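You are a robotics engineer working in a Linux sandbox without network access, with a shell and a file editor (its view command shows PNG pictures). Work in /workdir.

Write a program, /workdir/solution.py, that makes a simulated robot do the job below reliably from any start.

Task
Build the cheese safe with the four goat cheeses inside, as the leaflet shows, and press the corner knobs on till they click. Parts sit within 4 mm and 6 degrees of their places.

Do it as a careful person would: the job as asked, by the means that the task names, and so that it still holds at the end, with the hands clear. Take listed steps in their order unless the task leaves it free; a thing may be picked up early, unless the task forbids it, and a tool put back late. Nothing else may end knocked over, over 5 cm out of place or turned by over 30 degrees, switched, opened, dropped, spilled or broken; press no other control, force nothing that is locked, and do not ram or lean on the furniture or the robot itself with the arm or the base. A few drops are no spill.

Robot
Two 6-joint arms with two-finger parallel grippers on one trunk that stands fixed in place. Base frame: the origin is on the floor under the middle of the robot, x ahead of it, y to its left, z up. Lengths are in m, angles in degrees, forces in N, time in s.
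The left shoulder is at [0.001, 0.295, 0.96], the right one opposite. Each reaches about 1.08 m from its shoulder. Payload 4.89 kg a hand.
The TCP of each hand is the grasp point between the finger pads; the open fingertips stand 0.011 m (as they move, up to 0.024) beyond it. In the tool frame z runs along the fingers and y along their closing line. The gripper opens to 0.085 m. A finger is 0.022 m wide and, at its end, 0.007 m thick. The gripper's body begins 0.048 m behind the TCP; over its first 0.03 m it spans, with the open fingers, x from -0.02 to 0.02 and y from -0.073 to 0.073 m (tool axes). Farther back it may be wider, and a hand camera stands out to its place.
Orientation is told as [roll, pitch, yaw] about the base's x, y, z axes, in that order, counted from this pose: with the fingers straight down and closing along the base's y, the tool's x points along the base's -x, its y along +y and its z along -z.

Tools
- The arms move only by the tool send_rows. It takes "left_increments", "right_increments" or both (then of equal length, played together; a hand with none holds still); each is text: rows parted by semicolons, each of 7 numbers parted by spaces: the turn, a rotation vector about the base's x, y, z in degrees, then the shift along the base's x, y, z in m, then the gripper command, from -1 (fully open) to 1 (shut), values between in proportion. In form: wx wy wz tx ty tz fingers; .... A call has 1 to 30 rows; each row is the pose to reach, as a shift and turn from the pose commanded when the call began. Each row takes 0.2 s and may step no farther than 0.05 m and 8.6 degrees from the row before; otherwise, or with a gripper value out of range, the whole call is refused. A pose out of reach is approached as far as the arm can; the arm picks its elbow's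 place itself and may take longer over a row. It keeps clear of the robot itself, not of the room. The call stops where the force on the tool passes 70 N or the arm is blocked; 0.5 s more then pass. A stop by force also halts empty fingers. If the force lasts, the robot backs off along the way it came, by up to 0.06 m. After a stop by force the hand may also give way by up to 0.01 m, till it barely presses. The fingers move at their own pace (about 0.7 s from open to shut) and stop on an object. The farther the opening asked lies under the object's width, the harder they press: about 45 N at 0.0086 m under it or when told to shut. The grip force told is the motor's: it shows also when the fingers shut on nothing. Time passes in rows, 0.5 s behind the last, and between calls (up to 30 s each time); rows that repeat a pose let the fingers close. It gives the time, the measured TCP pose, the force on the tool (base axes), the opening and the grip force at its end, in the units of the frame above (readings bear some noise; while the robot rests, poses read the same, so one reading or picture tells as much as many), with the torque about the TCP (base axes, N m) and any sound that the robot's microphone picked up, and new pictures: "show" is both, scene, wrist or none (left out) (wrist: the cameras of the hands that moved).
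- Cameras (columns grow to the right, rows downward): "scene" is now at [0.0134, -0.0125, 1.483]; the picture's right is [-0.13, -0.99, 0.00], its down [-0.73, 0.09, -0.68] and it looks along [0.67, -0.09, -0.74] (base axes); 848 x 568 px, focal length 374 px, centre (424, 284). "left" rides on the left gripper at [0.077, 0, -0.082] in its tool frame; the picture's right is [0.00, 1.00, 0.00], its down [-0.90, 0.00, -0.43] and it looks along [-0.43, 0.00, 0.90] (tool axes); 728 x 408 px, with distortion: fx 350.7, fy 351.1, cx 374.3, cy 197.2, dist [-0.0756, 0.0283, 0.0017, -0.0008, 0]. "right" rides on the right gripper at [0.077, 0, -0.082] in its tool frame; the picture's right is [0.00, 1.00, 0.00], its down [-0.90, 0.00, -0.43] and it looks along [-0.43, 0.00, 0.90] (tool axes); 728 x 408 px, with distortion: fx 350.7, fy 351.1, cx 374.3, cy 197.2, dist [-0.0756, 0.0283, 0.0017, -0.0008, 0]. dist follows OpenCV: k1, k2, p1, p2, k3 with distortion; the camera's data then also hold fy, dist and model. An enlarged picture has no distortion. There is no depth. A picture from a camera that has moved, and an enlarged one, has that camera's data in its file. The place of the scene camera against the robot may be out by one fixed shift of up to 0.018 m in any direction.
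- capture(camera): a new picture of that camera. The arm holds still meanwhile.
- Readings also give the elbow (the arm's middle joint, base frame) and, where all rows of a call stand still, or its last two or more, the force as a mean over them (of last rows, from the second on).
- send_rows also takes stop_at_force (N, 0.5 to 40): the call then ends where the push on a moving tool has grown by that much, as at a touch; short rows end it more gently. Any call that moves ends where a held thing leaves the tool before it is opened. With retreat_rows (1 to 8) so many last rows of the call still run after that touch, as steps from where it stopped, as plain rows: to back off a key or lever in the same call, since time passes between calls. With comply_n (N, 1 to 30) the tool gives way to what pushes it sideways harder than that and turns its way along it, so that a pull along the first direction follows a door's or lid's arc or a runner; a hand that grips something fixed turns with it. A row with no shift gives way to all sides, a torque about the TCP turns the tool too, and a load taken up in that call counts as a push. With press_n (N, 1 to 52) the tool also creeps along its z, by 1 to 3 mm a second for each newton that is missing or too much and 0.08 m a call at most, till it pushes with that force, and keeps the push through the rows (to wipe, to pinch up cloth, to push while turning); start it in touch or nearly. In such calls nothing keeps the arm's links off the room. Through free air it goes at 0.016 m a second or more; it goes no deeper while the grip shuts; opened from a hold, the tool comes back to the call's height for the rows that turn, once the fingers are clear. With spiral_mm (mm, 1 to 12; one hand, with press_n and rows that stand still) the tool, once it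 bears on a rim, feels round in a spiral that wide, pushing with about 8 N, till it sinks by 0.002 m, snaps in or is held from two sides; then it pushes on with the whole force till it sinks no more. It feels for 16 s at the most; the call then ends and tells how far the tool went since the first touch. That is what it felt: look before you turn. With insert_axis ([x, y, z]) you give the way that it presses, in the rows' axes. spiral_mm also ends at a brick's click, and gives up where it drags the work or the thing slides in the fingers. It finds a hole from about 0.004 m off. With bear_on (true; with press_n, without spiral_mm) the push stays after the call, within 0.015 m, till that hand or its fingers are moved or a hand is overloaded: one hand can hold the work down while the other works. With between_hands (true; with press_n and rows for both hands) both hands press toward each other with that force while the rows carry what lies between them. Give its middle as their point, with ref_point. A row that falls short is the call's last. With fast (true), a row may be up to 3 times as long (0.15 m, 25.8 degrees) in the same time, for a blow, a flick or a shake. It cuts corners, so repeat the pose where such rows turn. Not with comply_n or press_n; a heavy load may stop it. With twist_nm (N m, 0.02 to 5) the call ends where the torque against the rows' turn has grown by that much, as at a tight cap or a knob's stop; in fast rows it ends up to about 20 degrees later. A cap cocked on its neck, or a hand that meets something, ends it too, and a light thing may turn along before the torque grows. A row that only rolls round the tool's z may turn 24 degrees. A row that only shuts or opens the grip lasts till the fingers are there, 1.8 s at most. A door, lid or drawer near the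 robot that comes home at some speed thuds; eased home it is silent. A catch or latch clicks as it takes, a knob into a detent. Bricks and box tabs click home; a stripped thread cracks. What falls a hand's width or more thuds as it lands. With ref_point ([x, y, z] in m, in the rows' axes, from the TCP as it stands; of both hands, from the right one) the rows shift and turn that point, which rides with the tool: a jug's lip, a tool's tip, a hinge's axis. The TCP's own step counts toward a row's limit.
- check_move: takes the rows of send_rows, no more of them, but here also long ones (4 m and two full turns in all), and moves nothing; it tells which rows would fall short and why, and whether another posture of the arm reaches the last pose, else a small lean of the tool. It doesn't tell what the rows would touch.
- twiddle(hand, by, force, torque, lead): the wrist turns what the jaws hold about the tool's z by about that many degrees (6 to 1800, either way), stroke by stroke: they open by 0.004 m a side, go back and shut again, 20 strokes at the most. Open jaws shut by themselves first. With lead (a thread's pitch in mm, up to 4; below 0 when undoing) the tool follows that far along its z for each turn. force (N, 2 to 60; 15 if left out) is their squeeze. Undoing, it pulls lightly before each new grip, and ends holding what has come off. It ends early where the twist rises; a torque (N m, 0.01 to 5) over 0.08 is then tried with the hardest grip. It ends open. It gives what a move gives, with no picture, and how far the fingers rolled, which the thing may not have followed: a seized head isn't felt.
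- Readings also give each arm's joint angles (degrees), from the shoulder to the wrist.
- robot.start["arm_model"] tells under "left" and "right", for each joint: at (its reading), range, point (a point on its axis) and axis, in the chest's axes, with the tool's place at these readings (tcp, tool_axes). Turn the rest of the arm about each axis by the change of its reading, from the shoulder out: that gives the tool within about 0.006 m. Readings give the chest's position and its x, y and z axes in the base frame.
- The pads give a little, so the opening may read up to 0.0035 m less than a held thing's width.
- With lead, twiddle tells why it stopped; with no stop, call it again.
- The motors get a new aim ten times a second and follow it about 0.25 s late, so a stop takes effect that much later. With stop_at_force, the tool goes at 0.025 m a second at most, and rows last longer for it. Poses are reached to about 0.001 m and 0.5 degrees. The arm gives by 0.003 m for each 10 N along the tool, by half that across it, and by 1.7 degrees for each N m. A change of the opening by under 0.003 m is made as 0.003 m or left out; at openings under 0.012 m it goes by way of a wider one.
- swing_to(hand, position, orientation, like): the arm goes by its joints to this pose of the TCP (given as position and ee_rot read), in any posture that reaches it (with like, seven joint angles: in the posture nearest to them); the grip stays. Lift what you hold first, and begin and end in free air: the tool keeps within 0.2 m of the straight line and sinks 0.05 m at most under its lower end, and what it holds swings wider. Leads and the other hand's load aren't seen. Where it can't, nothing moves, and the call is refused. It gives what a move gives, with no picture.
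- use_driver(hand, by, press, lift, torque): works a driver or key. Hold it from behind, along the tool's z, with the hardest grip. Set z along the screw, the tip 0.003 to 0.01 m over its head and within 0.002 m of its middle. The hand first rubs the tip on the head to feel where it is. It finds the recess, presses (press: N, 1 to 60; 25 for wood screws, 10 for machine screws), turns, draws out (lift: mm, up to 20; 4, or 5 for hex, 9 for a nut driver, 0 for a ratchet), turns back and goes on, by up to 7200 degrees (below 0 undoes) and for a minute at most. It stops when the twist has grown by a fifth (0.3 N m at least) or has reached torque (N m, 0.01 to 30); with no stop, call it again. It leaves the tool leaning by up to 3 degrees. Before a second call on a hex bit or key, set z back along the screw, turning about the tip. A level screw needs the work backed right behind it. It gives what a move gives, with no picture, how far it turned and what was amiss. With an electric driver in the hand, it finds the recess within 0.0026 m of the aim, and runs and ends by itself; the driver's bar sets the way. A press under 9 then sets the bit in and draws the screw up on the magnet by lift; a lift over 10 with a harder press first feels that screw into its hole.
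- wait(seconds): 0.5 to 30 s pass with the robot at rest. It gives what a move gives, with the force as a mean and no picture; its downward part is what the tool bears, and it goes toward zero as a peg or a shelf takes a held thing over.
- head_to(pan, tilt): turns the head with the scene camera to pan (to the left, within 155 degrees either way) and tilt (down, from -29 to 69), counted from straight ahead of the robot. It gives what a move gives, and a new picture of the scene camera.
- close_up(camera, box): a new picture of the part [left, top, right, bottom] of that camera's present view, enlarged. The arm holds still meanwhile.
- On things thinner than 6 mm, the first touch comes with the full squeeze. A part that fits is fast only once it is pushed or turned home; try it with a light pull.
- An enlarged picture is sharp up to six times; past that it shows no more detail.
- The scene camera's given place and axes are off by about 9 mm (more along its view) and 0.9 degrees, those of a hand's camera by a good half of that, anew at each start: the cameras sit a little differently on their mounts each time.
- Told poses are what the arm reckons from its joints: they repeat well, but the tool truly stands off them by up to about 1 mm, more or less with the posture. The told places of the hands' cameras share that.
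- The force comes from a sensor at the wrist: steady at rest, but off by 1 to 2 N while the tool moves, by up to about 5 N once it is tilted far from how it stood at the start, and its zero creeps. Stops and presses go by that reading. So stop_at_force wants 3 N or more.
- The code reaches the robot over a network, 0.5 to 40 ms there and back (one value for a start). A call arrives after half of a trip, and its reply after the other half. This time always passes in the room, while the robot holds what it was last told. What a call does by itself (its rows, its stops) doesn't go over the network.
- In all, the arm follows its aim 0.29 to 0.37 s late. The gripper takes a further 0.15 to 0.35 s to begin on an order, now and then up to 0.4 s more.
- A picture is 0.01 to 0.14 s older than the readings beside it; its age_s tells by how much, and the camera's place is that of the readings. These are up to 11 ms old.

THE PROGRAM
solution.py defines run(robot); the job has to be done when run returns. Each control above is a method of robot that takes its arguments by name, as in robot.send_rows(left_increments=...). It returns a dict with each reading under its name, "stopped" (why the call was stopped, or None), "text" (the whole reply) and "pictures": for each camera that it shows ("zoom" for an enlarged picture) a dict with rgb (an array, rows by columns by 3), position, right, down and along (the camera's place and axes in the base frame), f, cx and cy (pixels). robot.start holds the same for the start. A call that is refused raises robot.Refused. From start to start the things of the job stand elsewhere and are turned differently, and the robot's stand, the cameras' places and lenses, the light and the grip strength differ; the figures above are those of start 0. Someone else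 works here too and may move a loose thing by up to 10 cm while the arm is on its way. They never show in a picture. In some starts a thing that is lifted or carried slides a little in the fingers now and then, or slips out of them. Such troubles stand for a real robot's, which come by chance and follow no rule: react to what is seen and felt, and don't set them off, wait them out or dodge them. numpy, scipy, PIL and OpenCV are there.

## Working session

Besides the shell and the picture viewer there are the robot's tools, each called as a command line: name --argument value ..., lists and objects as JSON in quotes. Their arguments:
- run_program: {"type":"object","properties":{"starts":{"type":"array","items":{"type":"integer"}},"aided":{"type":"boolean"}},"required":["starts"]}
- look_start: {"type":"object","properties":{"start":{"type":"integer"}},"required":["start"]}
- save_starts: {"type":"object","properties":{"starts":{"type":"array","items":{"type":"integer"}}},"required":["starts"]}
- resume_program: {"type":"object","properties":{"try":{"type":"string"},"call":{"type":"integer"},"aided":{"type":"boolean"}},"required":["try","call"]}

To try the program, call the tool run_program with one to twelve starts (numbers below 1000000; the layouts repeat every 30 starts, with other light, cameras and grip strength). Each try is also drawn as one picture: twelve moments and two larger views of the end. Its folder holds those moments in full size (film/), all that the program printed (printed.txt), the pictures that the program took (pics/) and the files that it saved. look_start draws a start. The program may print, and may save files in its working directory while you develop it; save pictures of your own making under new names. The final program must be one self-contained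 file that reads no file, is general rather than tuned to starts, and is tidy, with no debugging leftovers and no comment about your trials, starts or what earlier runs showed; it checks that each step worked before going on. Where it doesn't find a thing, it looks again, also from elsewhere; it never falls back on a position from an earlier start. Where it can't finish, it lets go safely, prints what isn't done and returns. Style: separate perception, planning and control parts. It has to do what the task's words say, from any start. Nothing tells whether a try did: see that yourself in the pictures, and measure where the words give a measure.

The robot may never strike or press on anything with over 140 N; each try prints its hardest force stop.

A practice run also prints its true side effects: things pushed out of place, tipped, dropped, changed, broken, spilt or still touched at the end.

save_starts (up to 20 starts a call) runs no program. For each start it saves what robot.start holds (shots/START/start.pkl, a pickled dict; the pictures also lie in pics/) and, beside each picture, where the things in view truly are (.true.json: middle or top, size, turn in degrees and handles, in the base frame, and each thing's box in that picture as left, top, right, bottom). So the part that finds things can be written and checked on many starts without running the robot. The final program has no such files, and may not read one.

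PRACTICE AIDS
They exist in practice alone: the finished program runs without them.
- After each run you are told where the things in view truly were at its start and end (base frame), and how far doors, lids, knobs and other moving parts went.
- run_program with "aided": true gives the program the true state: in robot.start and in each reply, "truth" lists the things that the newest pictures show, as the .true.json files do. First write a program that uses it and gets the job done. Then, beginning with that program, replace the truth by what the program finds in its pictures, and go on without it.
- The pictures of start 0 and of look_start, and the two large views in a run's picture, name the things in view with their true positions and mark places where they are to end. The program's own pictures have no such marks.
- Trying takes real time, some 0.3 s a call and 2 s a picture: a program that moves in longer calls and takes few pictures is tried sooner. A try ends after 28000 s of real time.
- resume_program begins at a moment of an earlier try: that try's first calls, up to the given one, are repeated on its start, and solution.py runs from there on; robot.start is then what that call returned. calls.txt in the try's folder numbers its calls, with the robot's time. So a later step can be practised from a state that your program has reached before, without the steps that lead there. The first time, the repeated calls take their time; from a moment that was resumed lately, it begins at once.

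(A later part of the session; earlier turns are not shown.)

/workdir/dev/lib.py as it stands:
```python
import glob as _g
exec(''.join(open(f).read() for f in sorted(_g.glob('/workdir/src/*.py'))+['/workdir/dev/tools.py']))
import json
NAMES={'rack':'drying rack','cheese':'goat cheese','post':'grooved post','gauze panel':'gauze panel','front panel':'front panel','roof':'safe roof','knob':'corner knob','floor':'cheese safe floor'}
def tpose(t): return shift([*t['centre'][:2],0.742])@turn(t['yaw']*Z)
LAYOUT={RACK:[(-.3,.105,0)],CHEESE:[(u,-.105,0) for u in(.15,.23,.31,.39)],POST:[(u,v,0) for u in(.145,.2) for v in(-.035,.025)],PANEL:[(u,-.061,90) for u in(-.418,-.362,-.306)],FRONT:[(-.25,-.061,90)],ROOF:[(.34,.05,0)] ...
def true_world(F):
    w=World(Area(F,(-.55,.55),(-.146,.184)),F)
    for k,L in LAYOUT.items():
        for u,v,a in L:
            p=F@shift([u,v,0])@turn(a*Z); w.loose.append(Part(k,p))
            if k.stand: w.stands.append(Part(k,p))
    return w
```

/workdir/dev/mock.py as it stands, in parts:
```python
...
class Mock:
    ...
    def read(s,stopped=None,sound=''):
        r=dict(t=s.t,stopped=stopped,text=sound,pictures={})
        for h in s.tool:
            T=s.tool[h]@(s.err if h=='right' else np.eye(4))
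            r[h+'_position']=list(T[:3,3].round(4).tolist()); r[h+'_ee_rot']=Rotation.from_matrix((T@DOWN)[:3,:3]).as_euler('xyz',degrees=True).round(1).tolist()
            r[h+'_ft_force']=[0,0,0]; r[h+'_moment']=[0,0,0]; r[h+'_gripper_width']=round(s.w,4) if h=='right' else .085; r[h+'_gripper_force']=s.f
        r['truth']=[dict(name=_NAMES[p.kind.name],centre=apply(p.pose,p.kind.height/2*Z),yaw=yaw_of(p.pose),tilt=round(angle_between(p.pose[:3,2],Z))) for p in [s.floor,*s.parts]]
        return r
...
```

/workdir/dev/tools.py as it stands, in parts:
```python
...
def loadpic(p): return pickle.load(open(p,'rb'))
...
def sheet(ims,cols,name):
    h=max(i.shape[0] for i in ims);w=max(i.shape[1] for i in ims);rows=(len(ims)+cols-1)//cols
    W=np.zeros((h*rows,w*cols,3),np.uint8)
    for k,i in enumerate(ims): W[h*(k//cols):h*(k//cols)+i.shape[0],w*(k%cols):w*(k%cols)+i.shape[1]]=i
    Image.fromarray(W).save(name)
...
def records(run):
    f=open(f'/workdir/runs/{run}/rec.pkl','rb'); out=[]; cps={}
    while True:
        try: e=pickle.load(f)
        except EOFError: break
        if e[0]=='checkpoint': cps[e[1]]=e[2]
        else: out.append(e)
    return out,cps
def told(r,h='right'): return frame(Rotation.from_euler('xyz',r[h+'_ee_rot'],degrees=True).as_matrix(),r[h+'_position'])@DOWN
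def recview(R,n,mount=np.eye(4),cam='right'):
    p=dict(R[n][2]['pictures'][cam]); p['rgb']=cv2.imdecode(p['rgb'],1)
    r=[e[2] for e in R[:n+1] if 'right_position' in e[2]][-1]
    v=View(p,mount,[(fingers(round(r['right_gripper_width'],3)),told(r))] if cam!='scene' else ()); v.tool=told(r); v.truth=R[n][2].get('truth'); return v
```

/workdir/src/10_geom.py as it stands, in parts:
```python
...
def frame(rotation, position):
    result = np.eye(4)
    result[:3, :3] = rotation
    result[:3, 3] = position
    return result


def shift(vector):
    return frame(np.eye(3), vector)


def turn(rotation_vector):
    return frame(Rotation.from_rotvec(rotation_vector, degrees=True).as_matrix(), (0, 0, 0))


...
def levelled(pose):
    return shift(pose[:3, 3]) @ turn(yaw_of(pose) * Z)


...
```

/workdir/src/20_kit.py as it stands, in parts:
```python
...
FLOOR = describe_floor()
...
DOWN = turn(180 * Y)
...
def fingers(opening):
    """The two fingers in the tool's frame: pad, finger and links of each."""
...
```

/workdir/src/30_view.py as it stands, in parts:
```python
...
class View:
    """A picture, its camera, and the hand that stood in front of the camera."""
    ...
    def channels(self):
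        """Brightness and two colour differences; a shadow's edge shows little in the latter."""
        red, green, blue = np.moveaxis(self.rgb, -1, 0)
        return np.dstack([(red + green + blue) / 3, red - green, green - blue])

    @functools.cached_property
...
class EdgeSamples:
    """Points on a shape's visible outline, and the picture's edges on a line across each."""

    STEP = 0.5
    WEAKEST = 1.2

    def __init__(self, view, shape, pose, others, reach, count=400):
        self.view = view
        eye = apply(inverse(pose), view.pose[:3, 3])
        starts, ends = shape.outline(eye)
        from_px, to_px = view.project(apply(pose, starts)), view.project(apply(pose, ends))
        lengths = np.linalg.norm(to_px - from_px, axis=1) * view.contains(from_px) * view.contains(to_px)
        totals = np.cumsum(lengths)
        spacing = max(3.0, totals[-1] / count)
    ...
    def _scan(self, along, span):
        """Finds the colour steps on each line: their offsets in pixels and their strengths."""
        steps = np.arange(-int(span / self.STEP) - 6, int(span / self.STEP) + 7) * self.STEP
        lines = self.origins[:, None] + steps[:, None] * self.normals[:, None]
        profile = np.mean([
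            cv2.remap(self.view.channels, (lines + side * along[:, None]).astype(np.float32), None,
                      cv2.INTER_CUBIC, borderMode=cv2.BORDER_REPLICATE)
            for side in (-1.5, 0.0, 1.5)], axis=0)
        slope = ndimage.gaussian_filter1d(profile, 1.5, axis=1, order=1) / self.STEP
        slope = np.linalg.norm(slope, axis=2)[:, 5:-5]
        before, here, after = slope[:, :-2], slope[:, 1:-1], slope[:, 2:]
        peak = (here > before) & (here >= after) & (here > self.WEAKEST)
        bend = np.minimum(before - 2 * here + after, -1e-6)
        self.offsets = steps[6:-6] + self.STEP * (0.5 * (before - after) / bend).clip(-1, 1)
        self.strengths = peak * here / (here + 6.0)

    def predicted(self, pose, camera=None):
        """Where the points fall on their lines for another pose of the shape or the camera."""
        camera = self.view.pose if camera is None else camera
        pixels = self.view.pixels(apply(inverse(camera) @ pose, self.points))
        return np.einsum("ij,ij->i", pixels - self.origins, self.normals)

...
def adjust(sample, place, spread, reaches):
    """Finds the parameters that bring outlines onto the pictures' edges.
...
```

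```bash
cd /workdir; cut -c1-240 runs/008_start203/log.txt | sed -n '175,400p' | grep -v "send_rows n1  " | head -140
```

```text
  miss 0.0015
   #97 capture
 held cheese safe q 0.95/1954 err(-0.0 -1.4 0.1; yaw 0.1 tilt 0) held q 0.92/342 vs grip (-0.2 0.1 0.0 mm; -0.3 0.2 -0.0) vs seat (-0.0 -0.3 12.1 mm; -0.5 0.5 0.1) err(-0.5 -0.8 0.6; yaw 0.2 tilt 0)
  miss 0.0003
   #98 150.0 send_rows n1 {'stop_at_force': 5} [0.7586, -0.2789, 0.8146] [-0.2, -20.9, -0.1] F [-0.2, 0.8, -2.0] M [-0.12, -0.1, -0.03] w 0.0495 4.0  
   #99 151.1 send_rows n1 {'stop_at_force': 3} [0.7589, -0.2792, 0.8102] [-0.1, -20.9, -0.1] F [-0.2, 0.9, -1.6] M [-0.11, -0.09, -0.02] w 0.0495 3.5 stopped in row 1 (right hand): the force on the tool changed by as much as was asked; the 
  gap cheese -0.0007
   #101 153.6 send_rows n3  [0.74, -0.2795, 0.8597] [-0.1, -21.0, -0.1] F [-0.6, 0.3, -1.3] M [-0.05, -0.15, 0.01] w 0.0624 0.0  
   #102 capture
 placed cheese q 0.99/231 (-1.0 -0.1 0.3 mm; -0.0 0.0 0.0) err(-0.4 -0.5 0.7; yaw 0.1 tilt 0)
== call 102 t 154 cpu 36 built 5
  job post 3 0 90 5 7.3612
   #103 156.2 send_rows n8  [0.923, -0.3576, 0.9591] [0.3, -4.6, -44.2] F [-0.1, 1.1, 0.2] M [-0.17, 0.0, -0.02] w 0.0363 0.1  
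   #104 capture
 loose post q 0.95/417 (-0.8 0.5 0.1 mm; 0.0 0.0 -0.4) err(0.6 0.0 1.2; yaw -89.8 tilt 0)
   #105 160.2 send_rows n3 {'stop_at_force': 4} [0.9306, -0.3629, 0.8762] [-0.1, -4.9, -45.1] F [0.0, 0.6, 0.4] M [-0.09, 0.04, -0.01] w 0.0363 0.0  
   #107 162.9 send_rows n3  [0.9303, -0.363, 0.9037] [-0.1, -4.9, -45.1] F [-0.2, 0.4, -0.4] M [-0.08, 0.0, -0.01] w 0.0201 42.0  
   #108 165.9 send_rows n11  [0.8095, -0.1721, 0.9181] [0.0, -5.1, -44.6] F [-0.6, 0.5, -0.1] M [-0.1, -0.08, 0.0] w 0.0201 41.7  
   #109 capture
 held post safe q 0.80/1181 err(-0.2 -2.0 0.5; yaw 0.2 tilt 0) held q 0.90/534 vs grip (0.6 -0.3 0.2 mm; -0.7 -0.1 0.1) vs seat (-0.5 -0.0 31.1 mm; -0.4 -0.0 0.3) err(0.9 1.0 1.2; yaw -90.5 tilt 0)
  miss 0.0014
   #114 capture
 held post safe q 0.75/1017 err(-0.1 -1.5 0.3; yaw 0.3 tilt 0) held q 0.85/534 vs grip (-0.0 -0.3 -0.3 mm; -0.2 -0.0 0.1) vs seat (0.0 0.3 30.8 mm; -0.1 -0.2 0.3) err(0.8 0.8 0.6; yaw -90.4 tilt 1)
  miss 0.0008
   #115 170.3 send_rows n1 {'stop_at_force': 5} [0.8078, -0.1712, 0.9096] [-0.1, -5.7, -45.0] F [0.4, 0.3, -0.2] M [-0.07, 0.07, 0.0] w 0.0201 41.8  
   #120 175.6 send_rows n1 {'stop_at_force': 8} [0.8081, -0.1713, 0.8875] [0.1, -6.0, -45.0] F [-0.2, 0.4, 1.5] M [-0.09, 0.02, 0.0] w 0.0201 41.4 stopped in row 1 (right hand): the force on the tool changed by as much as was asked; the  
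  gap post 0.0005
   #122 178.4 send_rows n5  [0.8015, -0.1654, 0.9694] [0.1, -6.0, -45.0] F [0.2, 0.7, -0.6] M [-0.13, 0.04, -0.03] w 0.0363 0.0  
   #123 capture
 placed post q 0.90/384 (0.0 0.7 0.1 mm; -0.1 0.2 -0.2) err(1.0 0.2 0.7; yaw -89.7 tilt 0)
== call 123 t 178 cpu 37 built 6
  job post 0 0 0 5 5.3483
   #124 181.4 send_rows n7  [0.9212, -0.4394, 0.9594] [0.1, -4.6, -45.6] F [0.1, 0.5, -0.1] M [-0.1, 0.02, 0.0] w 0.0363 0.1  
   #125 capture
 loose post q 0.92/402 (0.0 -0.1 0.0 mm; 0.0 0.0 0.4) err(-0.2 -1.5 1.7; yaw -0.3 tilt 0)
   #126 185.4 send_rows n3 {'stop_at_force': 4} [0.9257, -0.4435, 0.8771] [0.0, -5.3, -45.5] F [-0.5, 0.9, 0.7] M [-0.13, -0.05, 0.01] w 0.0363 0.0  
   #128 187.8 send_rows n3  [0.9257, -0.4437, 0.9044] [0.0, -5.3, -45.5] F [0.6, 0.9, -0.4] M [-0.16, 0.1, 0.0] w 0.0201 42.0  
   #129 192.1 send_rows n15  [0.703, -0.2778, 0.9176] [0.0, -5.1, -44.6] F [0.7, 1.0, -0.1] M [-0.17, 0.12, -0.02] w 0.0201 41.4  
   #130 capture
 held post safe q 0.81/1944 err(-0.5 -1.3 0.5; yaw 0.1 tilt 0) held q 0.89/536 vs grip (0.2 0.2 -0.1 mm; 0.2 0.6 -0.1) vs seat (0.3 0.4 31.0 mm; 0.2 0.8 0.2) err(0.3 -0.6 1.1; yaw -0.7 tilt 0)
  miss 0.0024
   #132 capture
 held post safe q 0.79/1937 err(-0.9 -1.3 0.5; yaw 0.2 tilt 0) held q 0.93/533 vs grip (-0.3 0.1 -0.3 mm; 0.1 0.3 -0.0) vs seat (0.3 0.3 30.5 mm; 0.1 0.3 0.1) err(0.8 -0.7 0.5; yaw -0.8 tilt 0)
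  miss 0.0012
   #137 capture
 held post safe q 0.78/1749 err(-0.5 -1.2 0.5; yaw 0.1 tilt 0) held q 0.91/532 vs grip (0.1 0.1 -0.4 mm; 0.0 0.0 -0.0) vs seat (-0.6 -0.4 30.9 mm; -0.2 0.1 0.1) err(1.4 -0.7 0.1; yaw -0.7 tilt 1)
  miss 0.0007
   #138 197.4 send_rows n1 {'stop_at_force': 5} [0.701, -0.2764, 0.9094] [-0.6, -6.0, -44.5] F [-0.2, 0.4, 0.0] M [-0.07, 0.01, 0.01] w 0.0201 41.8  
   #143 202.5 send_rows n1 {'stop_at_force': 8} [0.702, -0.2762, 0.8871] [-0.2, -6.1, -45.0] F [-0.1, 0.5, 1.6] M [-0.27, 0.04, -0.03] w 0.0201 41.8 stopped in row 1 (right hand): the force on the tool changed by as much as was asked; the  
  gap post -0.0003
   #145 205.4 send_rows n5  [0.6956, -0.2693, 0.9699] [-0.2, -6.1, -45.0] F [0.5, 0.2, 0.0] M [-0.05, 0.1, -0.02] w 0.0363 0.1  
   #146 capture
 placed post q 0.89/375 (0.8 0.0 0.0 mm; -0.0 0.1 -0.8) err(-1.1 -0.7 0.7; yaw 0.1 tilt 0)
== call 146 t 205 cpu 39 built 7
  job post 1 0 0 15 41.5153
   #147 208.0 send_rows n7  [0.9523, -0.3852, 0.9556] [-0.2, -14.9, -44.9] F [-0.5, 1.2, 0.1] M [-0.2, -0.05, -0.03] w 0.0363 0.1  
   #148 capture
 loose post q 0.87/477 (0.6 0.5 0.2 mm; 0.0 0.0 -1.4) err(0.4 -0.2 1.2; yaw -1.4 tilt 0)
   #149 212.0 send_rows n3 {'stop_at_force': 4} [0.9679, -0.4005, 0.8759] [-0.2, -15.0, -46.0] F [-0.3, 1.4, 0.5] M [-0.19, -0.01, -0.01] w 0.0363 0.0  
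   #151 214.4 send_rows n3  [0.9682, -0.4006, 0.9032] [-0.2, -15.0, -46.0] F [0.2, 1.2, -0.5] M [-0.17, 0.05, -0.05] w 0.0201 41.7  
   #152 219.0 send_rows n18  [0.8079, -0.3858, 0.9174] [0.2, -15.1, 44.8] F [0.7, -0.1, -0.8] M [0.0, 0.09, 0.04] w 0.0201 41.6  
   #153 capture
 held post safe q 0.76/3003 err(-1.3 -1.5 0.5; yaw 0.1 tilt 0) held q 0.89/628 vs grip (-0.9 1.2 0.6 mm; 0.1 0.9 0.0) vs seat (0.2 1.6 31.1 mm; 0.3 0.7 -0.3) err(-0.1 0.8 1.2; yaw -1.1 tilt 0)
  miss 0.0023
   #155 capture
 held post safe q 0.89/2943 err(-0.9 -1.7 0.3; yaw 0.2 tilt 0) held q 0.93/714 vs grip (-0.3 0.3 -0.5 mm; 0.1 0.3 0.1) vs seat (0.1 0.6 31.1 mm; 0.2 0.2 0.2) err(-0.3 0.3 1.0; yaw -0.6 tilt 1)
  miss 0.0008
   #160 capture
 held post safe q 0.84/2810 err(-0.9 -1.6 0.6; yaw 0.2 tilt 0) held q 0.93/701 vs grip (-0.2 0.0 0.0 mm; 0.0 0.2 0.1) vs seat (0.6 -0.4 31.3 mm; 0.2 -0.2 0.3) err(-0.3 1.0 0.7; yaw -0.5 tilt 1)
  miss 0.0008
   #161 224.4 send_rows n1 {'stop_at_force': 5} [0.8067, -0.3879, 0.9092] [-0.4, -16.1, 44.9] F [-0.7, 0.6, -0.6] M [-0.12, -0.09, -0.02] w 0.0201 41.9  
   #166 229.7 send_rows n1 {'stop_at_force': 8} [0.8068, -0.3891, 0.8871] [-0.2, -16.4, 45.0] F [-0.3, 0.4, 0.1] M [-0.11, -0.11, -0.02] w 0.0201 41.9 stopped in row 1 (right hand): the force on the tool changed by as much as was asked; the
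  gap post 0.0001
   #168 232.7 send_rows n5  [0.7904, -0.4056, 0.9656] [0.1, -16.2, 44.9] F [-0.1, 0.8, -0.7] M [-0.12, -0.04, -0.03] w 0.0363 0.1  
   #169 capture
 placed post q 0.92/429 (0.7 -0.1 0.0 mm; 0.1 0.1 0.1) err(-1.5 0.7 0.7; yaw 0.2 tilt 0)
== call 169 t 233 cpu 40 built 8
  job post 2 0 90 -5 58.703
   #170 234.3 send_rows n3  [0.8935, -0.4001, 0.9595] [0.1, 4.8, 44.2] F [0.5, 0.4, 0.2] M [-0.1, 0.09, -0.01] w 0.0363 0.1  
   #171 capture
 loose post q 0.80/360 (0.3 0.6 -0.0 mm; 0.0 0.0 0.5) err(-0.7 -0.5 1.6; yaw -0.4 tilt 0)
   #172 238.4 send_rows n3 {'stop_at_force': 4} [0.8881, -0.4052, 0.8764] [-0.2, 5.2, 44.7] F [0.3, 0.3, 1.5] M [-0.05, 0.05, 0.0] w 0.0363 0.1  
   #174 240.8 send_rows n3  [0.8882, -0.4053, 0.9045] [-0.1, 5.2, 44.7] F [-0.3, 0.7, 0.7] M [-0.1, -0.05, -0.01] w 0.0201 41.8  
   #175 246.8 send_rows n26  [0.9149, -0.2782, 0.9171] [0.0, 5.2, -134.8] F [-0.2, 0.4, 0.0] M [-0.09, -0.03, -0.01] w 0.0201 42.0  
   #176 capture
 held post safe q 0.84/2407 err(-0.2 -2.5 0.3; yaw 0.1 tilt 0) held q 0.91/483 vs grip (1.3 0.6 -0.0 mm; -0.6 -0.2 0.2) vs seat (2.3 -0.4 30.5 mm; -0.7 -0.2 0.3) err(0.3 1.8 1.3; yaw -0.6 tilt 0)
  miss 0.0024
   #181 capture
 held post safe q 0.85/2546 err(-0.2 -2.2 0.2; yaw 0.1 tilt 0) held q 0.92/462 vs grip (0.1 -0.2 -0.5 mm; -0.1 -0.1 0.1) vs seat (-0.4 -0.1 29.3 mm; -0.3 0.1 0.4) err(0.1 2.1 -0.1; yaw -0.5 tilt 1)
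  miss 0.0006
   #182 251.2 send_rows n1 {'stop_at_force': 5} [0.9173, -0.2786, 0.9093] [0.3, 4.1, -135.4] F [-0.4, 0.8, 0.0] M [-0.16, -0.03, 0.01] w 0.0201 42.3  
   #187 255.7 send_rows n1 {'stop_at_force': 8} [0.9172, -0.2785, 0.9062] [0.3, 4.0, -134.8] F [-0.1, -0.3, 1.8] M [0.01, -0.06, 0.0] w 0.0201 42.1 stopped in row 1 (right hand): the force on the tool changed by as much as was asked; the  
  gap post 0.0193
   #188 256.7 send_rows n2  [0.9174, -0.2784, 0.9173] [0.0, 4.4, -135.4] F [0.3, 0.3, -0.9] M [-0.07, 0.05, 0.0] w 0.0201 42.6  
   #189 capture
 held post safe q 0.79/2535 err(-0.4 -1.8 0.7; yaw 0.3 tilt 0) held q 0.95/558 vs grip (0.2 0.3 -0.6 mm; -0.1 0.0 0.1) vs seat (0.3 0.6 28.9 mm; 0.1 -0.4 -0.3) err(0.7 2.0 0.4; yaw -0.1 tilt 1)
  miss 0.0008
   #190 257.7 send_rows n1 {'stop_at_force': 5} [0.9165, -0.2784, 0.9108] [0.4, 4.7, -135.3] F [-0.2, 0.3, 0.4] M [-0.07, 0.0, 0.0] w 0.0201 41.8  
   #195 263.2 send_rows n1 {'stop_at_force': 8} [0.9172, -0.2777, 0.8874] [0.5, 4.6, -134.8] F [-0.2, 0.8, 0.8] M [-0.08, -0.01, 0.01] w 0.0201 42.0 stopped in row 1 (right hand): the force on the tool changed by as much as was asked; the  
  gap post -0.001
   #197 266.2 send_rows n5  [0.9121, -0.282, 0.9702] [0.5, 4.6, -134.8] F [-0.8, 0.6, 0.2] M [-0.12, -0.09, -0.02] w 0.036 0.0  
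   #198 capture
 placed post q 0.93/345 (-0.2 0.8 0.4 mm; -0.1 -0.1 0.4) err(0.6 1.4 0.7; yaw -0.7 tilt 0)
== call 198 t 266 cpu 41 built 9
  job gauze panel 2 180 180 0 0.0151
   #199 269.4 send_rows n10  [0.5402, -0.115, 0.918] [0.0, 0.1, -135.0] F [0.6, 0.5, 0.7] M [-0.07, 0.09, -0.01] w 0.0261 0.2  
   #200 capture
 loose gauze panel q 0.87/714 (-0.6 0.2 0.1 mm; 0.0 0.0 -0.1) err(-12.7 1.2 -0.3; yaw 0.1 tilt 0)
   #201 272.1 send_rows n2 {'stop_at_force': 4} [0.5408, -0.1147, 0.8657] [-0.2, 0.0, -135.0] F [0.4, 0.4, 1.1] M [-0.09, 0.07, 0.0] w 0.0261 0.0  
   #203 274.8 send_rows n3  [0.5407, -0.115, 0.8912] [-0.2, 0.0, -135.0] F [-0.2, 0.7, -0.3] M [-0.12, 0.0, 0.0] w 0.0069 41.0  
   #204 278.5 send_rows n14  [0.7569, -0.2258, 1.0458] [-0.2, -0.1, -134.5] F [-0.4, 0.8, 0.4] M [-0.13, -0.05, 0.01] w 0.0069 41.2  
   #205 capture
 held gauze panel safe q 0.89/2174 err(-0.0 -1.3 1.0; yaw 0.1 tilt 0) held q 0.82/774 vs grip (-0.3 1.0 0.6 mm; -0.0 0.0 0.2) vs seat (-0.8 1.6 149.8 mm; 0.1 0.3 0.6) err(-13.8 0.2 0.3; yaw -0.3 tilt 0)
  miss 0.0026
   #207 capture
 held gauze panel safe q 0.88/2165 err(0.3 -1.0 0.8; yaw -0.1 tilt 0) held q 0.83/761 vs grip (0.1 0.1 0.3 mm; 0.0 -0.1 -0.0) vs seat (-0.1 0.7 150.3 mm; -0.2 -0.1 0.2) err(-13.5 1.3 0.6; yaw 0.2 tilt 0)
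  miss 0.0014
   #212 capture
 held gauze panel safe q 0.90/2037 err(-0.2 -1.2 1.0; yaw 0.0 tilt 0) held q 0.82/761 vs grip (0.1 0.2 0.3 mm; -0.0 -0.0 -0.0) vs seat (0.9 -0.6 151.0 mm; -0.1 -0.1 0.1) err(-13.5 1.2 1.5; yaw 0.1 tilt 0)
  miss 0.001
   #217 capture
 held gauze panel safe q 0.89/2174 err(0.1 -1.0 0.8; yaw -0.1 tilt 0) held q 0.83/755 vs grip (0.5 0.1 0.0 mm; 0.0 -0.2 -0.2) vs seat (0.6 0.5 149.5 mm; -0.2 -0.2 0.1) err(-13.2 1.2 0.9; yaw 0.1 tilt 0)
  miss 0.001
   #222 293.3 send_rows n1 {'stop_at_force': 5} [0.7589, -0.2265, 1.0337] [-0.1, -0.1, -135.3] F [-0.4, 1.0, 0.2] M [-0.16, -0.06, -0.02] w 0.0069 40.3 stopped in row 1 (right hand): the force on the tool changed by as much as was asked; th
end: calls 222 t 293.3 cpu 44
```

```bash
cd /workdir; cat > dev/a6.py <<'E'
exec(open('/workdir/dev/lib.py').read())
R,c=records('008_start202')
for n in (46,47,48): print(n,R[n][0],R[n][1]); print(R[n][2]['text']); print(R[n][2].keys())
R,c=records('008_start201')
for n in range(len(R)-3,len(R)): print(n,R[n][0],R[n][1]); print(R[n][2].get('text'))
E
python dev/a6.py
```

```text
46 send_rows {'right_increments': '0.00000 0.00000 0.10421 0.00034 0.00114 -0.02027 -0.45882;0.00000 0.00000 0.10421 0.00034 0.00114 -0.05327 -0.45882', 'stop_at_force': 4}
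t: 73.8
left_position: [0.4499, 0.3499, 1.1002]
left_ee_rot: [-0.1, 0.0, -0.2]
left_ft_force: [-0.2, 0.2, -0.2]
left_moment: [-0.05, -0.02, 0.02]
left_gripper_width: 0.0853
left_gripper_force: 0.1
left_joint angles: [-9.6, -16.2, 0.0, 110.0, 93.8, 89.9, -9.8]
left_elbow: [-0.056, 0.393, 1.368]
right_position: [0.9153, -0.5045, 0.768]
right_ee_rot: [0.0, 0.0, 89.9]
right_ft_force: [-0.2, 0.1, 0.6]
right_moment: [0.01, -0.02, 0.01]
right_gripper_width: 0.0616
right_gripper_force: 0.1
right_joint angles: [-14.6, 63.9, 0.0, 46.5, 110.4, 90.0, -104.6]
right_elbow: [0.431, -0.5099, 1.1469]
right joints allow a turn about the tool's z of: [280.0, -70.0]
chest position: [-0.0001, -0.0, 0.9599]
chest axes: [[1.0, 0.0, 0.0], [0.0, 1.0, 0.0], [0.0, 0.0, 1.0]]
head pan, tilt: [-7.5, 48.2]
dict_keys(['stopped', 'text', 't', 'left_position', 'left_ee_rot', 'left_ft_force', 'left_moment', 'left_gripper_width', 'left_gripper_force', 'left_joint angles', 'left_elbow', 'right_position', 'right_ee_rot', 'right_ft_force', 'right_moment', 'right_gripper_width', 'right_gripper_force', 'right_joint angles', 'right_elbow', "right joints allow a turn about the tool's z of", 'chest position', 'chest axes', 'head pan, tilt', 'truth', 'pictures'])
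47 send_rows {'right_increments': '0.00000 0.00000 0.00000 0.00000 0.00000 0.00000 -0.13882'}
t: 75.8
left_position: [0.4499, 0.3499, 1.1002]
left_ee_rot: [-0.1, 0.0, -0.2]
left_ft_force: [-0.1, 0.0, -0.1]
left_mean force: [-0.13, 0.18, -0.21]
left_moment: [-0.01, -0.01, 0.02]
left_gripper_width: 0.0853
left_gripper_force: 0.0
left_joint angles: [-9.6, -16.2, 0.0, 110.0, 93.8, 89.9, -9.8]
left_elbow: [-0.056, 0.393, 1.368]
right_position: [0.9152, -0.5045, 0.7684]
right_ee_rot: [0.0, 0.0, 89.9]
right_ft_force: [-0.1, 0.1, 0.8]
right_mean force: [-0.11, 0.04, 0.91]
right_moment: [-0.01, 0.0, 0.01]
right_gripper_width: 0.0491
right_gripper_force: 0.0
right_joint angles: [-14.6, 63.9, 0.0, 46.5, 110.3, 90.0, -104.6]
right_elbow: [0.431, -0.5099, 1.1469]
right joints allow a turn about the tool's z of: [280.0, -70.0]
chest position: [-0.0001, -0.0, 0.9599]
chest axes: [[1.0, 0.0, 0.0], [0.0, 1.0, 0.0], [0.0, 0.0, 1.0]]
head pan, tilt: [-7.5, 48.2]
dict_keys(['stopped', 'text', 't', 'left_position', 'left_ee_rot', 'left_ft_force', 'left_mean force', 'left_moment', 'left_gripper_width', 'left_gripper_force', 'left_joint angles', 'left_elbow', 'right_position', 'right_ee_rot', 'right_ft_force', 'right_mean force', 'right_moment', 'right_gripper_width', 'right_gripper_force', 'right_joint angles', 'right_elbow', "right joints allow a turn about the tool's z of", 'chest position', 'chest axes', 'head pan, tilt', 'truth', 'pictures'])
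48 send_rows {'right_increments': '0.00000 0.00000 0.00000 0.00000 0.00000 0.00600 -0.13882;0.00000 0.00000 0.00000 0.00000 0.00000 0.01200 -0.13882'}
t: 76.4
left_position: [0.4498, 0.3499, 1.1002]
left_ee_rot: [-0.1, 0.0, -0.2]
left_ft_force: [0.0, 0.4, -0.1]
left_moment: [-0.07, 0.0, 0.02]
left_gripper_width: 0.0853
left_gripper_force: 0.1
left_joint angles: [-9.6, -16.2, 0.0, 110.0, 93.8, 89.9, -9.8]
left_elbow: [-0.056, 0.393, 1.368]
right_position: [0.9152, -0.5043, 0.7724]
right_ee_rot: [0.0, 0.0, 89.9]
right_ft_force: [-0.4, 0.3, 0.4]
right_moment: [-0.07, -0.05, -0.03]
right_gripper_width: 0.05
right_gripper_force: 3.3
right_joint angles: [-14.6, 63.6, 0.0, 46.4, 110.0, 90.0, -104.6]
right_elbow: [0.4301, -0.5091, 1.1488]
right joints allow a turn about the tool's z of: [280.0, -70.0]
chest position: [-0.0002, 0.0001, 0.9599]
chest axes: [[1.0, 0.0, 0.0001], [0.0, 1.0, -0.0001], [-0.0001, 0.0001, 1.0]]
head pan, tilt: [-7.5, 48.2]
stopped in row 1 (right hand): the held thing left the tool; the commanded pose is now the measured one
dict_keys(['stopped', 'text', 't', 'left_position', 'left_ee_rot', 'left_ft_force', 'left_moment', 'left_gripper_width', 'left_gripper_force', 'left_joint angles', 'left_elbow', 'right_position', 'right_ee_rot', 'right_ft_force', 'right_moment', 'right_gripper_width', 'right_gripper_force', 'right_joint angles', 'right_elbow', "right joints allow a turn about the tool's z of", 'chest position', 'chest axes', 'head pan, tilt', 'stopped in row 1 (right hand)', 'truth', 'pictures'])
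35 send_rows {'right_increments': '-0.02708 0.02083 -4.31453 0.00648 -0.04244 -0.00380 -0.45882;-0.05413 0.03959 -8.62907 0.01295 -0.08487 -0.00759 -0.45882;-0.08106 0.05628 -12.94362 0.01943 -0.12731 -0.01139 -0.45882;-0.10780 0.07089 -17.25818 0.02591 -0.16974 -0.01519 -0.45882;-0.14555 0.08817 -23.42831 0.02961 -0.20876 -0.02630 -0.45882;-0.18252 0.10119 -29.59845 0.03332 -0.24778 -0.03742 -0.45882;-0.21846 0.10995 -35.76861 0.03702 -0.28680 -0.04853 -0.45882;-0.21846 0.10995 -35.76861 0.03702 -0.28680 -0.04853 -0.45882;-0.23469 0.11256 -38.62520 0.07219 -0.28953 -0.05898 -0.45882;-0.25062 0.11426 -41.48179 0.10735 -0.29226 -0.06943 -0.45882;-0.26623 0.11504 -44.33839 0.14252 -0.29500 -0.07988 -0.45882'}
t: 61.1
left_position: [0.4497, 0.3501, 1.0996]
left_ee_rot: [0.0, 0.0, 0.0]
left_ft_force: [-0.6, -0.1, 0.2]
left_moment: [0.01, -0.08, 0.0]
left_gripper_width: 0.0851
left_gripper_force: 0.1
left_joint angles: [-9.6, -16.2, 0.0, 110.1, 93.9, 90.0, -9.7]
left_elbow: [-0.056, 0.393, 1.368]
right_position: [0.9342, -0.5566, 0.8229]
right_ee_rot: [0.0, 0.0, -0.5]
right_ft_force: [0.1, -0.5, -0.3]
right_moment: [0.04, 0.02, 0.0]
right_gripper_width: 0.0619
right_gripper_force: 0.1
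right_joint angles: [-17.6, 66.0, 0.0, 33.9, 99.9, 90.0, -17.2]
right_elbow: [0.432, -0.531, 1.1329]
right joints allow a turn about the tool's z of: [190.0, -150.0]
chest position: [0.0, -0.0001, 0.9599]
chest axes: [[1.0, 0.0001, -0.0001], [-0.0001, 1.0, 0.0001], [0.0001, -0.0001, 1.0]]
head pan, tilt: [-12.2, 46.8]
36 capture {'camera': 'right'}
taken
37 send_rows {'right_increments': '0.00000 -0.00000 -0.03813 0.00003 0.00036 -0.02070 -0.45882;0.00000 0.00000 -0.03813 0.00003 0.00036 -0.05370 -0.45882', 'stop_at_force': 4}
t: 63.7
left_position: [0.4496, 0.3501, 1.0996]
left_ee_rot: [0.0, 0.0, 0.0]
left_ft_force: [-0.7, -0.6, -0.1]
left_moment: [0.08, -0.1, 0.0]
left_gripper_width: 0.0851
left_gripper_force: 0.1
left_joint angles: [-9.6, -16.2, 0.0, 110.1, 93.9, 90.0, -9.7]
left_elbow: [-0.056, 0.393, 1.368]
right_position: [0.9338, -0.5569, 0.7818]
right_ee_rot: [0.2, 0.1, -0.4]
right_ft_force: [-1.0, -1.9, 0.6]
right_moment: [0.23, -0.13, 0.01]
right_gripper_width: 0.0619
right_gripper_force: 0.1
right_joint angles: [-17.7, 68.1, 0.0, 35.9, 103.9, 89.8, -17.2]
right_elbow: [0.438, -0.5332, 1.1189]
right joints allow a turn about the tool's z of: [190.0, -150.0]
chest position: [-0.0001, 0.0, 0.9599]
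chest axes: [[1.0, 0.0, 0.0001], [0.0, 1.0, -0.0001], [-0.0001, 0.0001, 1.0]]
head pan, tilt: [-12.2, 46.8]
stopped in row 2 (right hand): the force on the tool changed by as much as was asked; the commanded pose now lies on the row's line, as far along as the tool got
```

```bash
cd /workdir; cat dev/t9.py dev/t11.py; ls runs/006_start101 runs/007_start0 | head -80; cat > dev/a6.py <<'E'
exec(open('/workdir/dev/lib.py').read())
R,c=records('008_start202')
for n in (45,46,47,48): print(n,[ (t['centre'],t['tilt']) for t in R[n][2]['truth'] if 'goat' in t['name']])
print(R[45][2]['truth'][0])
E
python dev/a6.py
```

```text
exec(''.join(open(f).read() for f in ['src/00_head.py','src/10_geom.py','src/20_kit.py','src/30_view.py','src/35_find.py','dev/tools.py']))
import json
def wview(p,M=np.eye(4)):
    p=loadpic(p)
    T=p['tool'] if 'tool' in p else frame(Rotation.from_euler('xyz',p['rot'],degrees=True).as_matrix(),p['tcp'])@DOWN
    return View(p,M,[(fingers(round(p.get('width',0.085),3)),T)])
NAMES={'rack':'drying rack','cheese':'goat cheese','post':'grooved post','gauze panel':'gauze panel','front panel':'front panel','roof':'safe roof','knob':'corner knob','floor':'cheese safe floor'}
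def truths(s):
    out=[]
    for n in('s0','s1','s2','knob'):
        for t in loadpic(f'runs/006_start{s}/{n}.pkl')['truth']:
            if not any(t['name']==k['name'] and np.linalg.norm(np.subtract(t['centre'],k['centre']))<0.004 for k in out): out.append(t)
    return out
def tpose(t): return shift([*t['centre'][:2],0.742])@turn(t['yaw']*Z)
def setup(s):
    tr=truths(s); F=tpose([t for t in tr if 'floor' in t['name']][0])
    vs=[wview(f'runs/006_start{s}/{n}.pkl') for n in('s0','s1','s2')]
    def posed(v): return F@shift(v[:3])@turn(v[3:6])
    def mounted(v): return shift(v[6:9])@turn(v[9:])
    def sample(v,r):
        for w in vs: w.mount=mounted(v)
        return [EdgeSamples(w,FLOOR.shape,posed(v),(),r) for w in vs]
    v,q,l=adjust(sample,lambda v,g:g.predicted(posed(v),g.view.told@mounted(v)),(.0007,.0007,.0005,.2,.2,.3,.006,.006,.006,.7,.7,.7),(0.02,0.012,0.005,0.002,0.001))
    for w in vs: w.mount=mounted(v)
    return tr,F,vs,mounted(v),q
if __name__=='__main__':
  for s in range(101,107):
    tr,F,vs,M,q=setup(s); print(s,'mount',M[:3,3]*1000,q)
    for kind in LEAFLET_STEPS:
        t0=time.time(); c=spot(kind,vs,Area(F,(-.47,.47),(-.17,.2)),12)
        T=[tpose(t) for t in tr if t['name']==NAMES[kind.name]]
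        print('  %-12s %.1fs'%(kind.name,time.time()-t0),' '.join(('[%.2f %.0f]'%(sc,1000*min(distance(p,t) for t in T)) if min(distance(p,t) for t in T)<0.012 else '%.2f'%sc) for sc,p in c))
exec(open('dev/t9.py').read().split("if __name__")[0])
pics=[(s,loadpic(f'shots/{s}/start.pkl')['pictures']['scene'],json.load(open(f'shots/{s}/pics/000_scene.true.json'))['things']) for s in range(30)]
pics+=[(s,loadpic(f'runs/006_start{s}/scene.pkl'),truths(s)) for s in range(101,107)]
for s,p,tr in pics:
    v=View(p); t0=time.time(); f=find_floor(v); T=[tpose(t) for t in tr if 'floor' in t['name']]
    if f is None: print(s,'none',len(T)); continue
    b=find_board([v],f)
    print(s,'%.1fs'%(time.time()-t0),((f[:3,3]-T[0][:3,3])*1000).round(0) if T else None,round(yaw_of(b.pose),1),NOTES[-1],np.round(b.ys,3))

for s in range(101,107):
    tr,F,vs,M,q=setup(s); b=find_board(vs,F@turn(1*Z)); print(s,NOTES[-1],np.round(b.ys,3))
    others=[(FLOOR.body,F)]
    for kind in (FRONT,PANEL,ROOF,RACK,CHEESE,POST,KNOB):
        T=[tpose(t) for t in tr if t['name']==NAMES[kind.name]]
        if kind is KNOB: T=[F@shift([u,v,0]) for u in(-.14,-.195) for v in(-.107,-.047)]
        if kind is FRONT: T=[T[0]@shift([0,0.005,0])]
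        t0=time.time(); NOTES.clear(); P=find(kind,len(kind.slots),vs,Area(b.pose,b.xs,(b.ys[0]-0.02,b.ys[1]+0.02)),others)
        others+=[(k,p) for p in P for k in (kind.body,kind.stand) if k]
        out=[]
        for p,n in zip(P,NOTES):
            t=min(T,key=lambda t:distance(p,t)); out.append('[%.2f %.2f %.0fmm %.0f°]'%(n[2],n[3],1000*distance(p,t),yaw_of(inverse(t)@p)))
        print('  %-6s %.1fs'%(kind.name[:6],time.time()-t0),*out)
runs/006_start101:
calls.txt
ch1.pkl
ch1.png
ch2.pkl
ch2.png
ch3.pkl
ch3.png
ch4.pkl
ch4.png
film
film.png
knob.pkl
knob.png
pan.pkl
pan.png
pics
post.pkl
post.png
printed.txt
rack.pkl
rack.png
s0.pkl
s0.png
s1.pkl
s1.png
s2.pkl
s2.png
scene.pkl
scene.png
solution.py

runs/007_start0:
calls.txt
ch0_held.pkl
ch0_held.png
ch0_pre.pkl
ch0_pre.png
ch1_held.pkl
ch1_held.png
ch1_pre.pkl
ch1_pre.png
ch2_held.pkl
ch2_held.png
ch2_pre.pkl
ch2_pre.png
ch3_held.pkl
ch3_held.png
ch3_pre.pkl
ch3_pre.png
ch_done.pkl
ch_done.png
chside.pkl
chside.png
film
film.png
grip.pkl
grip.png
pics
post0_done.pkl
post0_done.png
post0_held.pkl
post0_held.png
post0_heldz.pkl
post0_heldz.png
post0_pre.pkl
post0_pre.png
post1_done.pkl
post1_done.png
post1_held.pkl
post1_held.png
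post1_heldz.pkl
post1_heldz.png
post1_pre.pkl
post1_pre.png
post2_done.pkl
post2_done.png
post2_held.pkl
post2_held.png
post2_heldz.pkl
45 [([0.861, -0.448, 0.753], 0), ([0.917, -0.504, 0.753], 0), ([0.974, -0.561, 0.753], 0), ([1.03, -0.617, 0.753], 0)]
46 [([0.861, -0.448, 0.753], 0), ([0.917, -0.504, 0.753], 0), ([0.974, -0.561, 0.753], 0), ([1.03, -0.617, 0.753], 0)]
47 [([0.861, -0.448, 0.753], 0), ([0.915, -0.504, 0.753], 0), ([0.974, -0.561, 0.753], 0), ([1.03, -0.617, 0.753], 0)]
48 [([0.861, -0.448, 0.753], 0), ([0.915, -0.504, 0.754], 0), ([0.974, -0.561, 0.753], 0), ([1.03, -0.617, 0.753], 0)]
{'name': 'cheese safe floor', 'centre': [0.829, -0.267, 0.757], 'size': [0.19, 0.19, 0.03], 'yaw': -45.0, 'tilt': 0, 'foot_top_z': [0.742, 0.772]}
```

```bash
cd /workdir; cat > dev/a7.py <<'E'
exec(open('/workdir/dev/lib.py').read())
R,c=records('008_start203')
sheet([recview(R,n).rgb.astype(np.uint8) for n in (104,109,200,205)],2,'view/a.png')
E
python dev/a7.py
```

```text
(no output)
```

View /workdir/view/a.png

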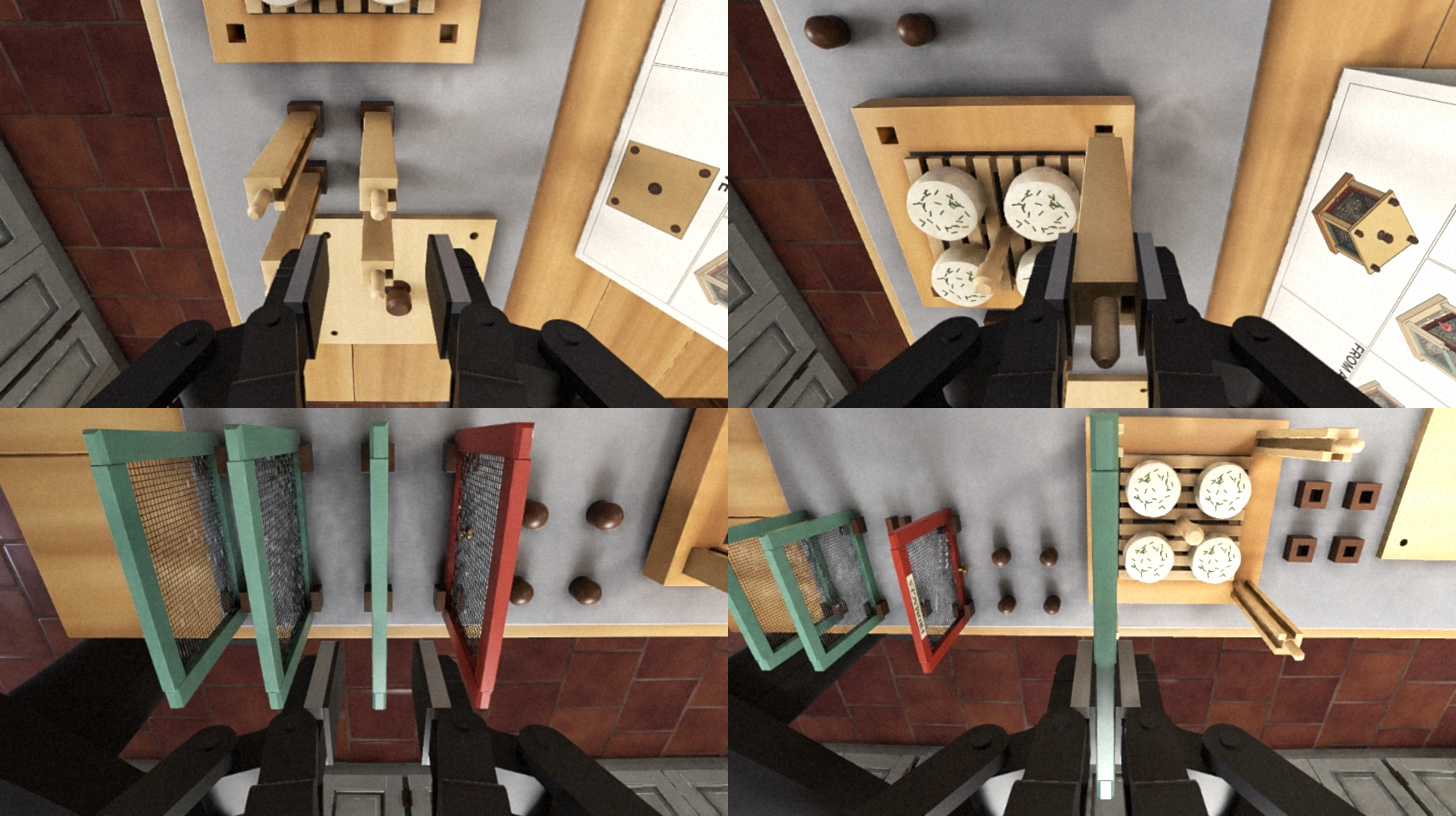

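```bash
cd /workdir; python - <<'E'
import re
s=open('src/30_view.py').read()
s=s.replace('''        """Brightness and two colour differences; a shadow's edge shows little in the latter."""
        red, green, blue = np.moveaxis(self.rgb, -1, 0)
        return np.dstack([(red + green + blue) / 3, red - green, green - blue])
''','''        """Brightness and two colour differences, each scaled so that its grain has a slope of about 1."""
        red, green, blue = np.moveaxis(self.rgb, -1, 0)
        channels = np.dstack([(red + green + blue) / 3, red - green, green - blue])
        slopes = np.gradient(cv2.GaussianBlur(channels, (0, 0), 0.5, sigmaY=1.2), axis=1)[::3, ::3]
        grain = np.percentile(np.abs(slopes), 35, axis=(0, 1)) / 0.454
        return channels / np.maximum(grain, 0.3).astype(np.float32)
''')
s=s.replace("    WEAKEST = 1.2\n","    WEAKEST = 3.0\n    STRONG = 8.0\n").replace("here / (here + 6.0)","here / (here + self.STRONG)")
open('src/30_view.py','w').write(s)
E
cat > dev/data.py <<'E'
exec(open('/workdir/dev/lib.py').read())
def wview(p,M=np.eye(4)):
    p=loadpic(p)
    T=p['tool'] if 'tool' in p else frame(Rotation.from_euler('xyz',p['rot'],degrees=True).as_matrix(),p['tcp'])@DOWN
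    v=View(p,M,[(fingers(round(p.get('width',0.085),3)),T)]); v.tool=T; v.truth=p.get('truth'); return v
def floor_of(tr): return tpose([t for t in tr if 'floor' in t['name']][0])
def load006(s):
    vs=[wview(f'/workdir/runs/006_start{s}/{n}.pkl') for n in('s0','s1','s2')]
    F=floor_of(sum([v.truth for v in vs],[]))
    def posed(v): return F@shift(v[:3])@turn(v[3:6])
    def mounted(v): return shift(v[6:9])@turn(v[9:])
    def sample(v,r):
        for w in vs: w.mount=mounted(v)
        return [EdgeSamples(w,FLOOR.shape,posed(v),(),r) for w in vs]
    v,q,l=adjust(sample,lambda v,g:g.predicted(posed(v),g.view.told@mounted(v)),(.0007,.0007,.0005,.2,.2,.3,.006,.006,.006,.7,.7,.7),(0.02,0.012,0.005,0.002,0.001))
    for w in vs: w.mount=mounted(v)
    near={n:wview(f'/workdir/runs/006_start{s}/{n}.pkl',mounted(v)) for n in('post','pan','knob','rack','ch1','ch2','ch3','ch4')}
    return levelled(posed(v)),vs,near
def load008(s):
    R,c=records(f'008_start{s}'); st=c[12]
    return st['floor'],[recview(R,n,st['mount']) for n in(4,6,8,10,12)],R,c
E
cat > dev/t12.py <<'E'
exec(open('/workdir/dev/data.py').read())
sets={}
for s in range(101,107): F,vs,near=load006(s); sets[s]=(F,vs,near)
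for s in (201,202,203): F,vs,R,c=load008(s); sets[s]=(F,vs,{})
for s,(F,vs,near) in sets.items():
    v=vs[0]; red,green,blue=np.moveaxis(v.rgb,-1,0); print(s,'grain',[round(float(np.std(a)/np.std(v.channels[...,i])),2) for i,a in enumerate([(red+green+blue)/3,red-green,green-blue])])
sheet([sets[101][2][n].rgb.astype(np.uint8) for n in('post','pan','knob','rack')],2,'view/a.png')
E
python dev/t12.py
```

```text
101 grain [0.95, 0.45, 0.43]
102 grain [0.64, 0.32, 0.3]
103 grain [0.95, 0.41, 0.41]
104 grain [0.68, 0.34, 0.37]
105 grain [1.07, 0.52, 0.5]
106 grain [0.77, 0.34, 0.33]
201 grain [1.45, 0.73, 0.71]
202 grain [0.93, 0.43, 0.4]
203 grain [1.52, 0.79, 0.77]
```

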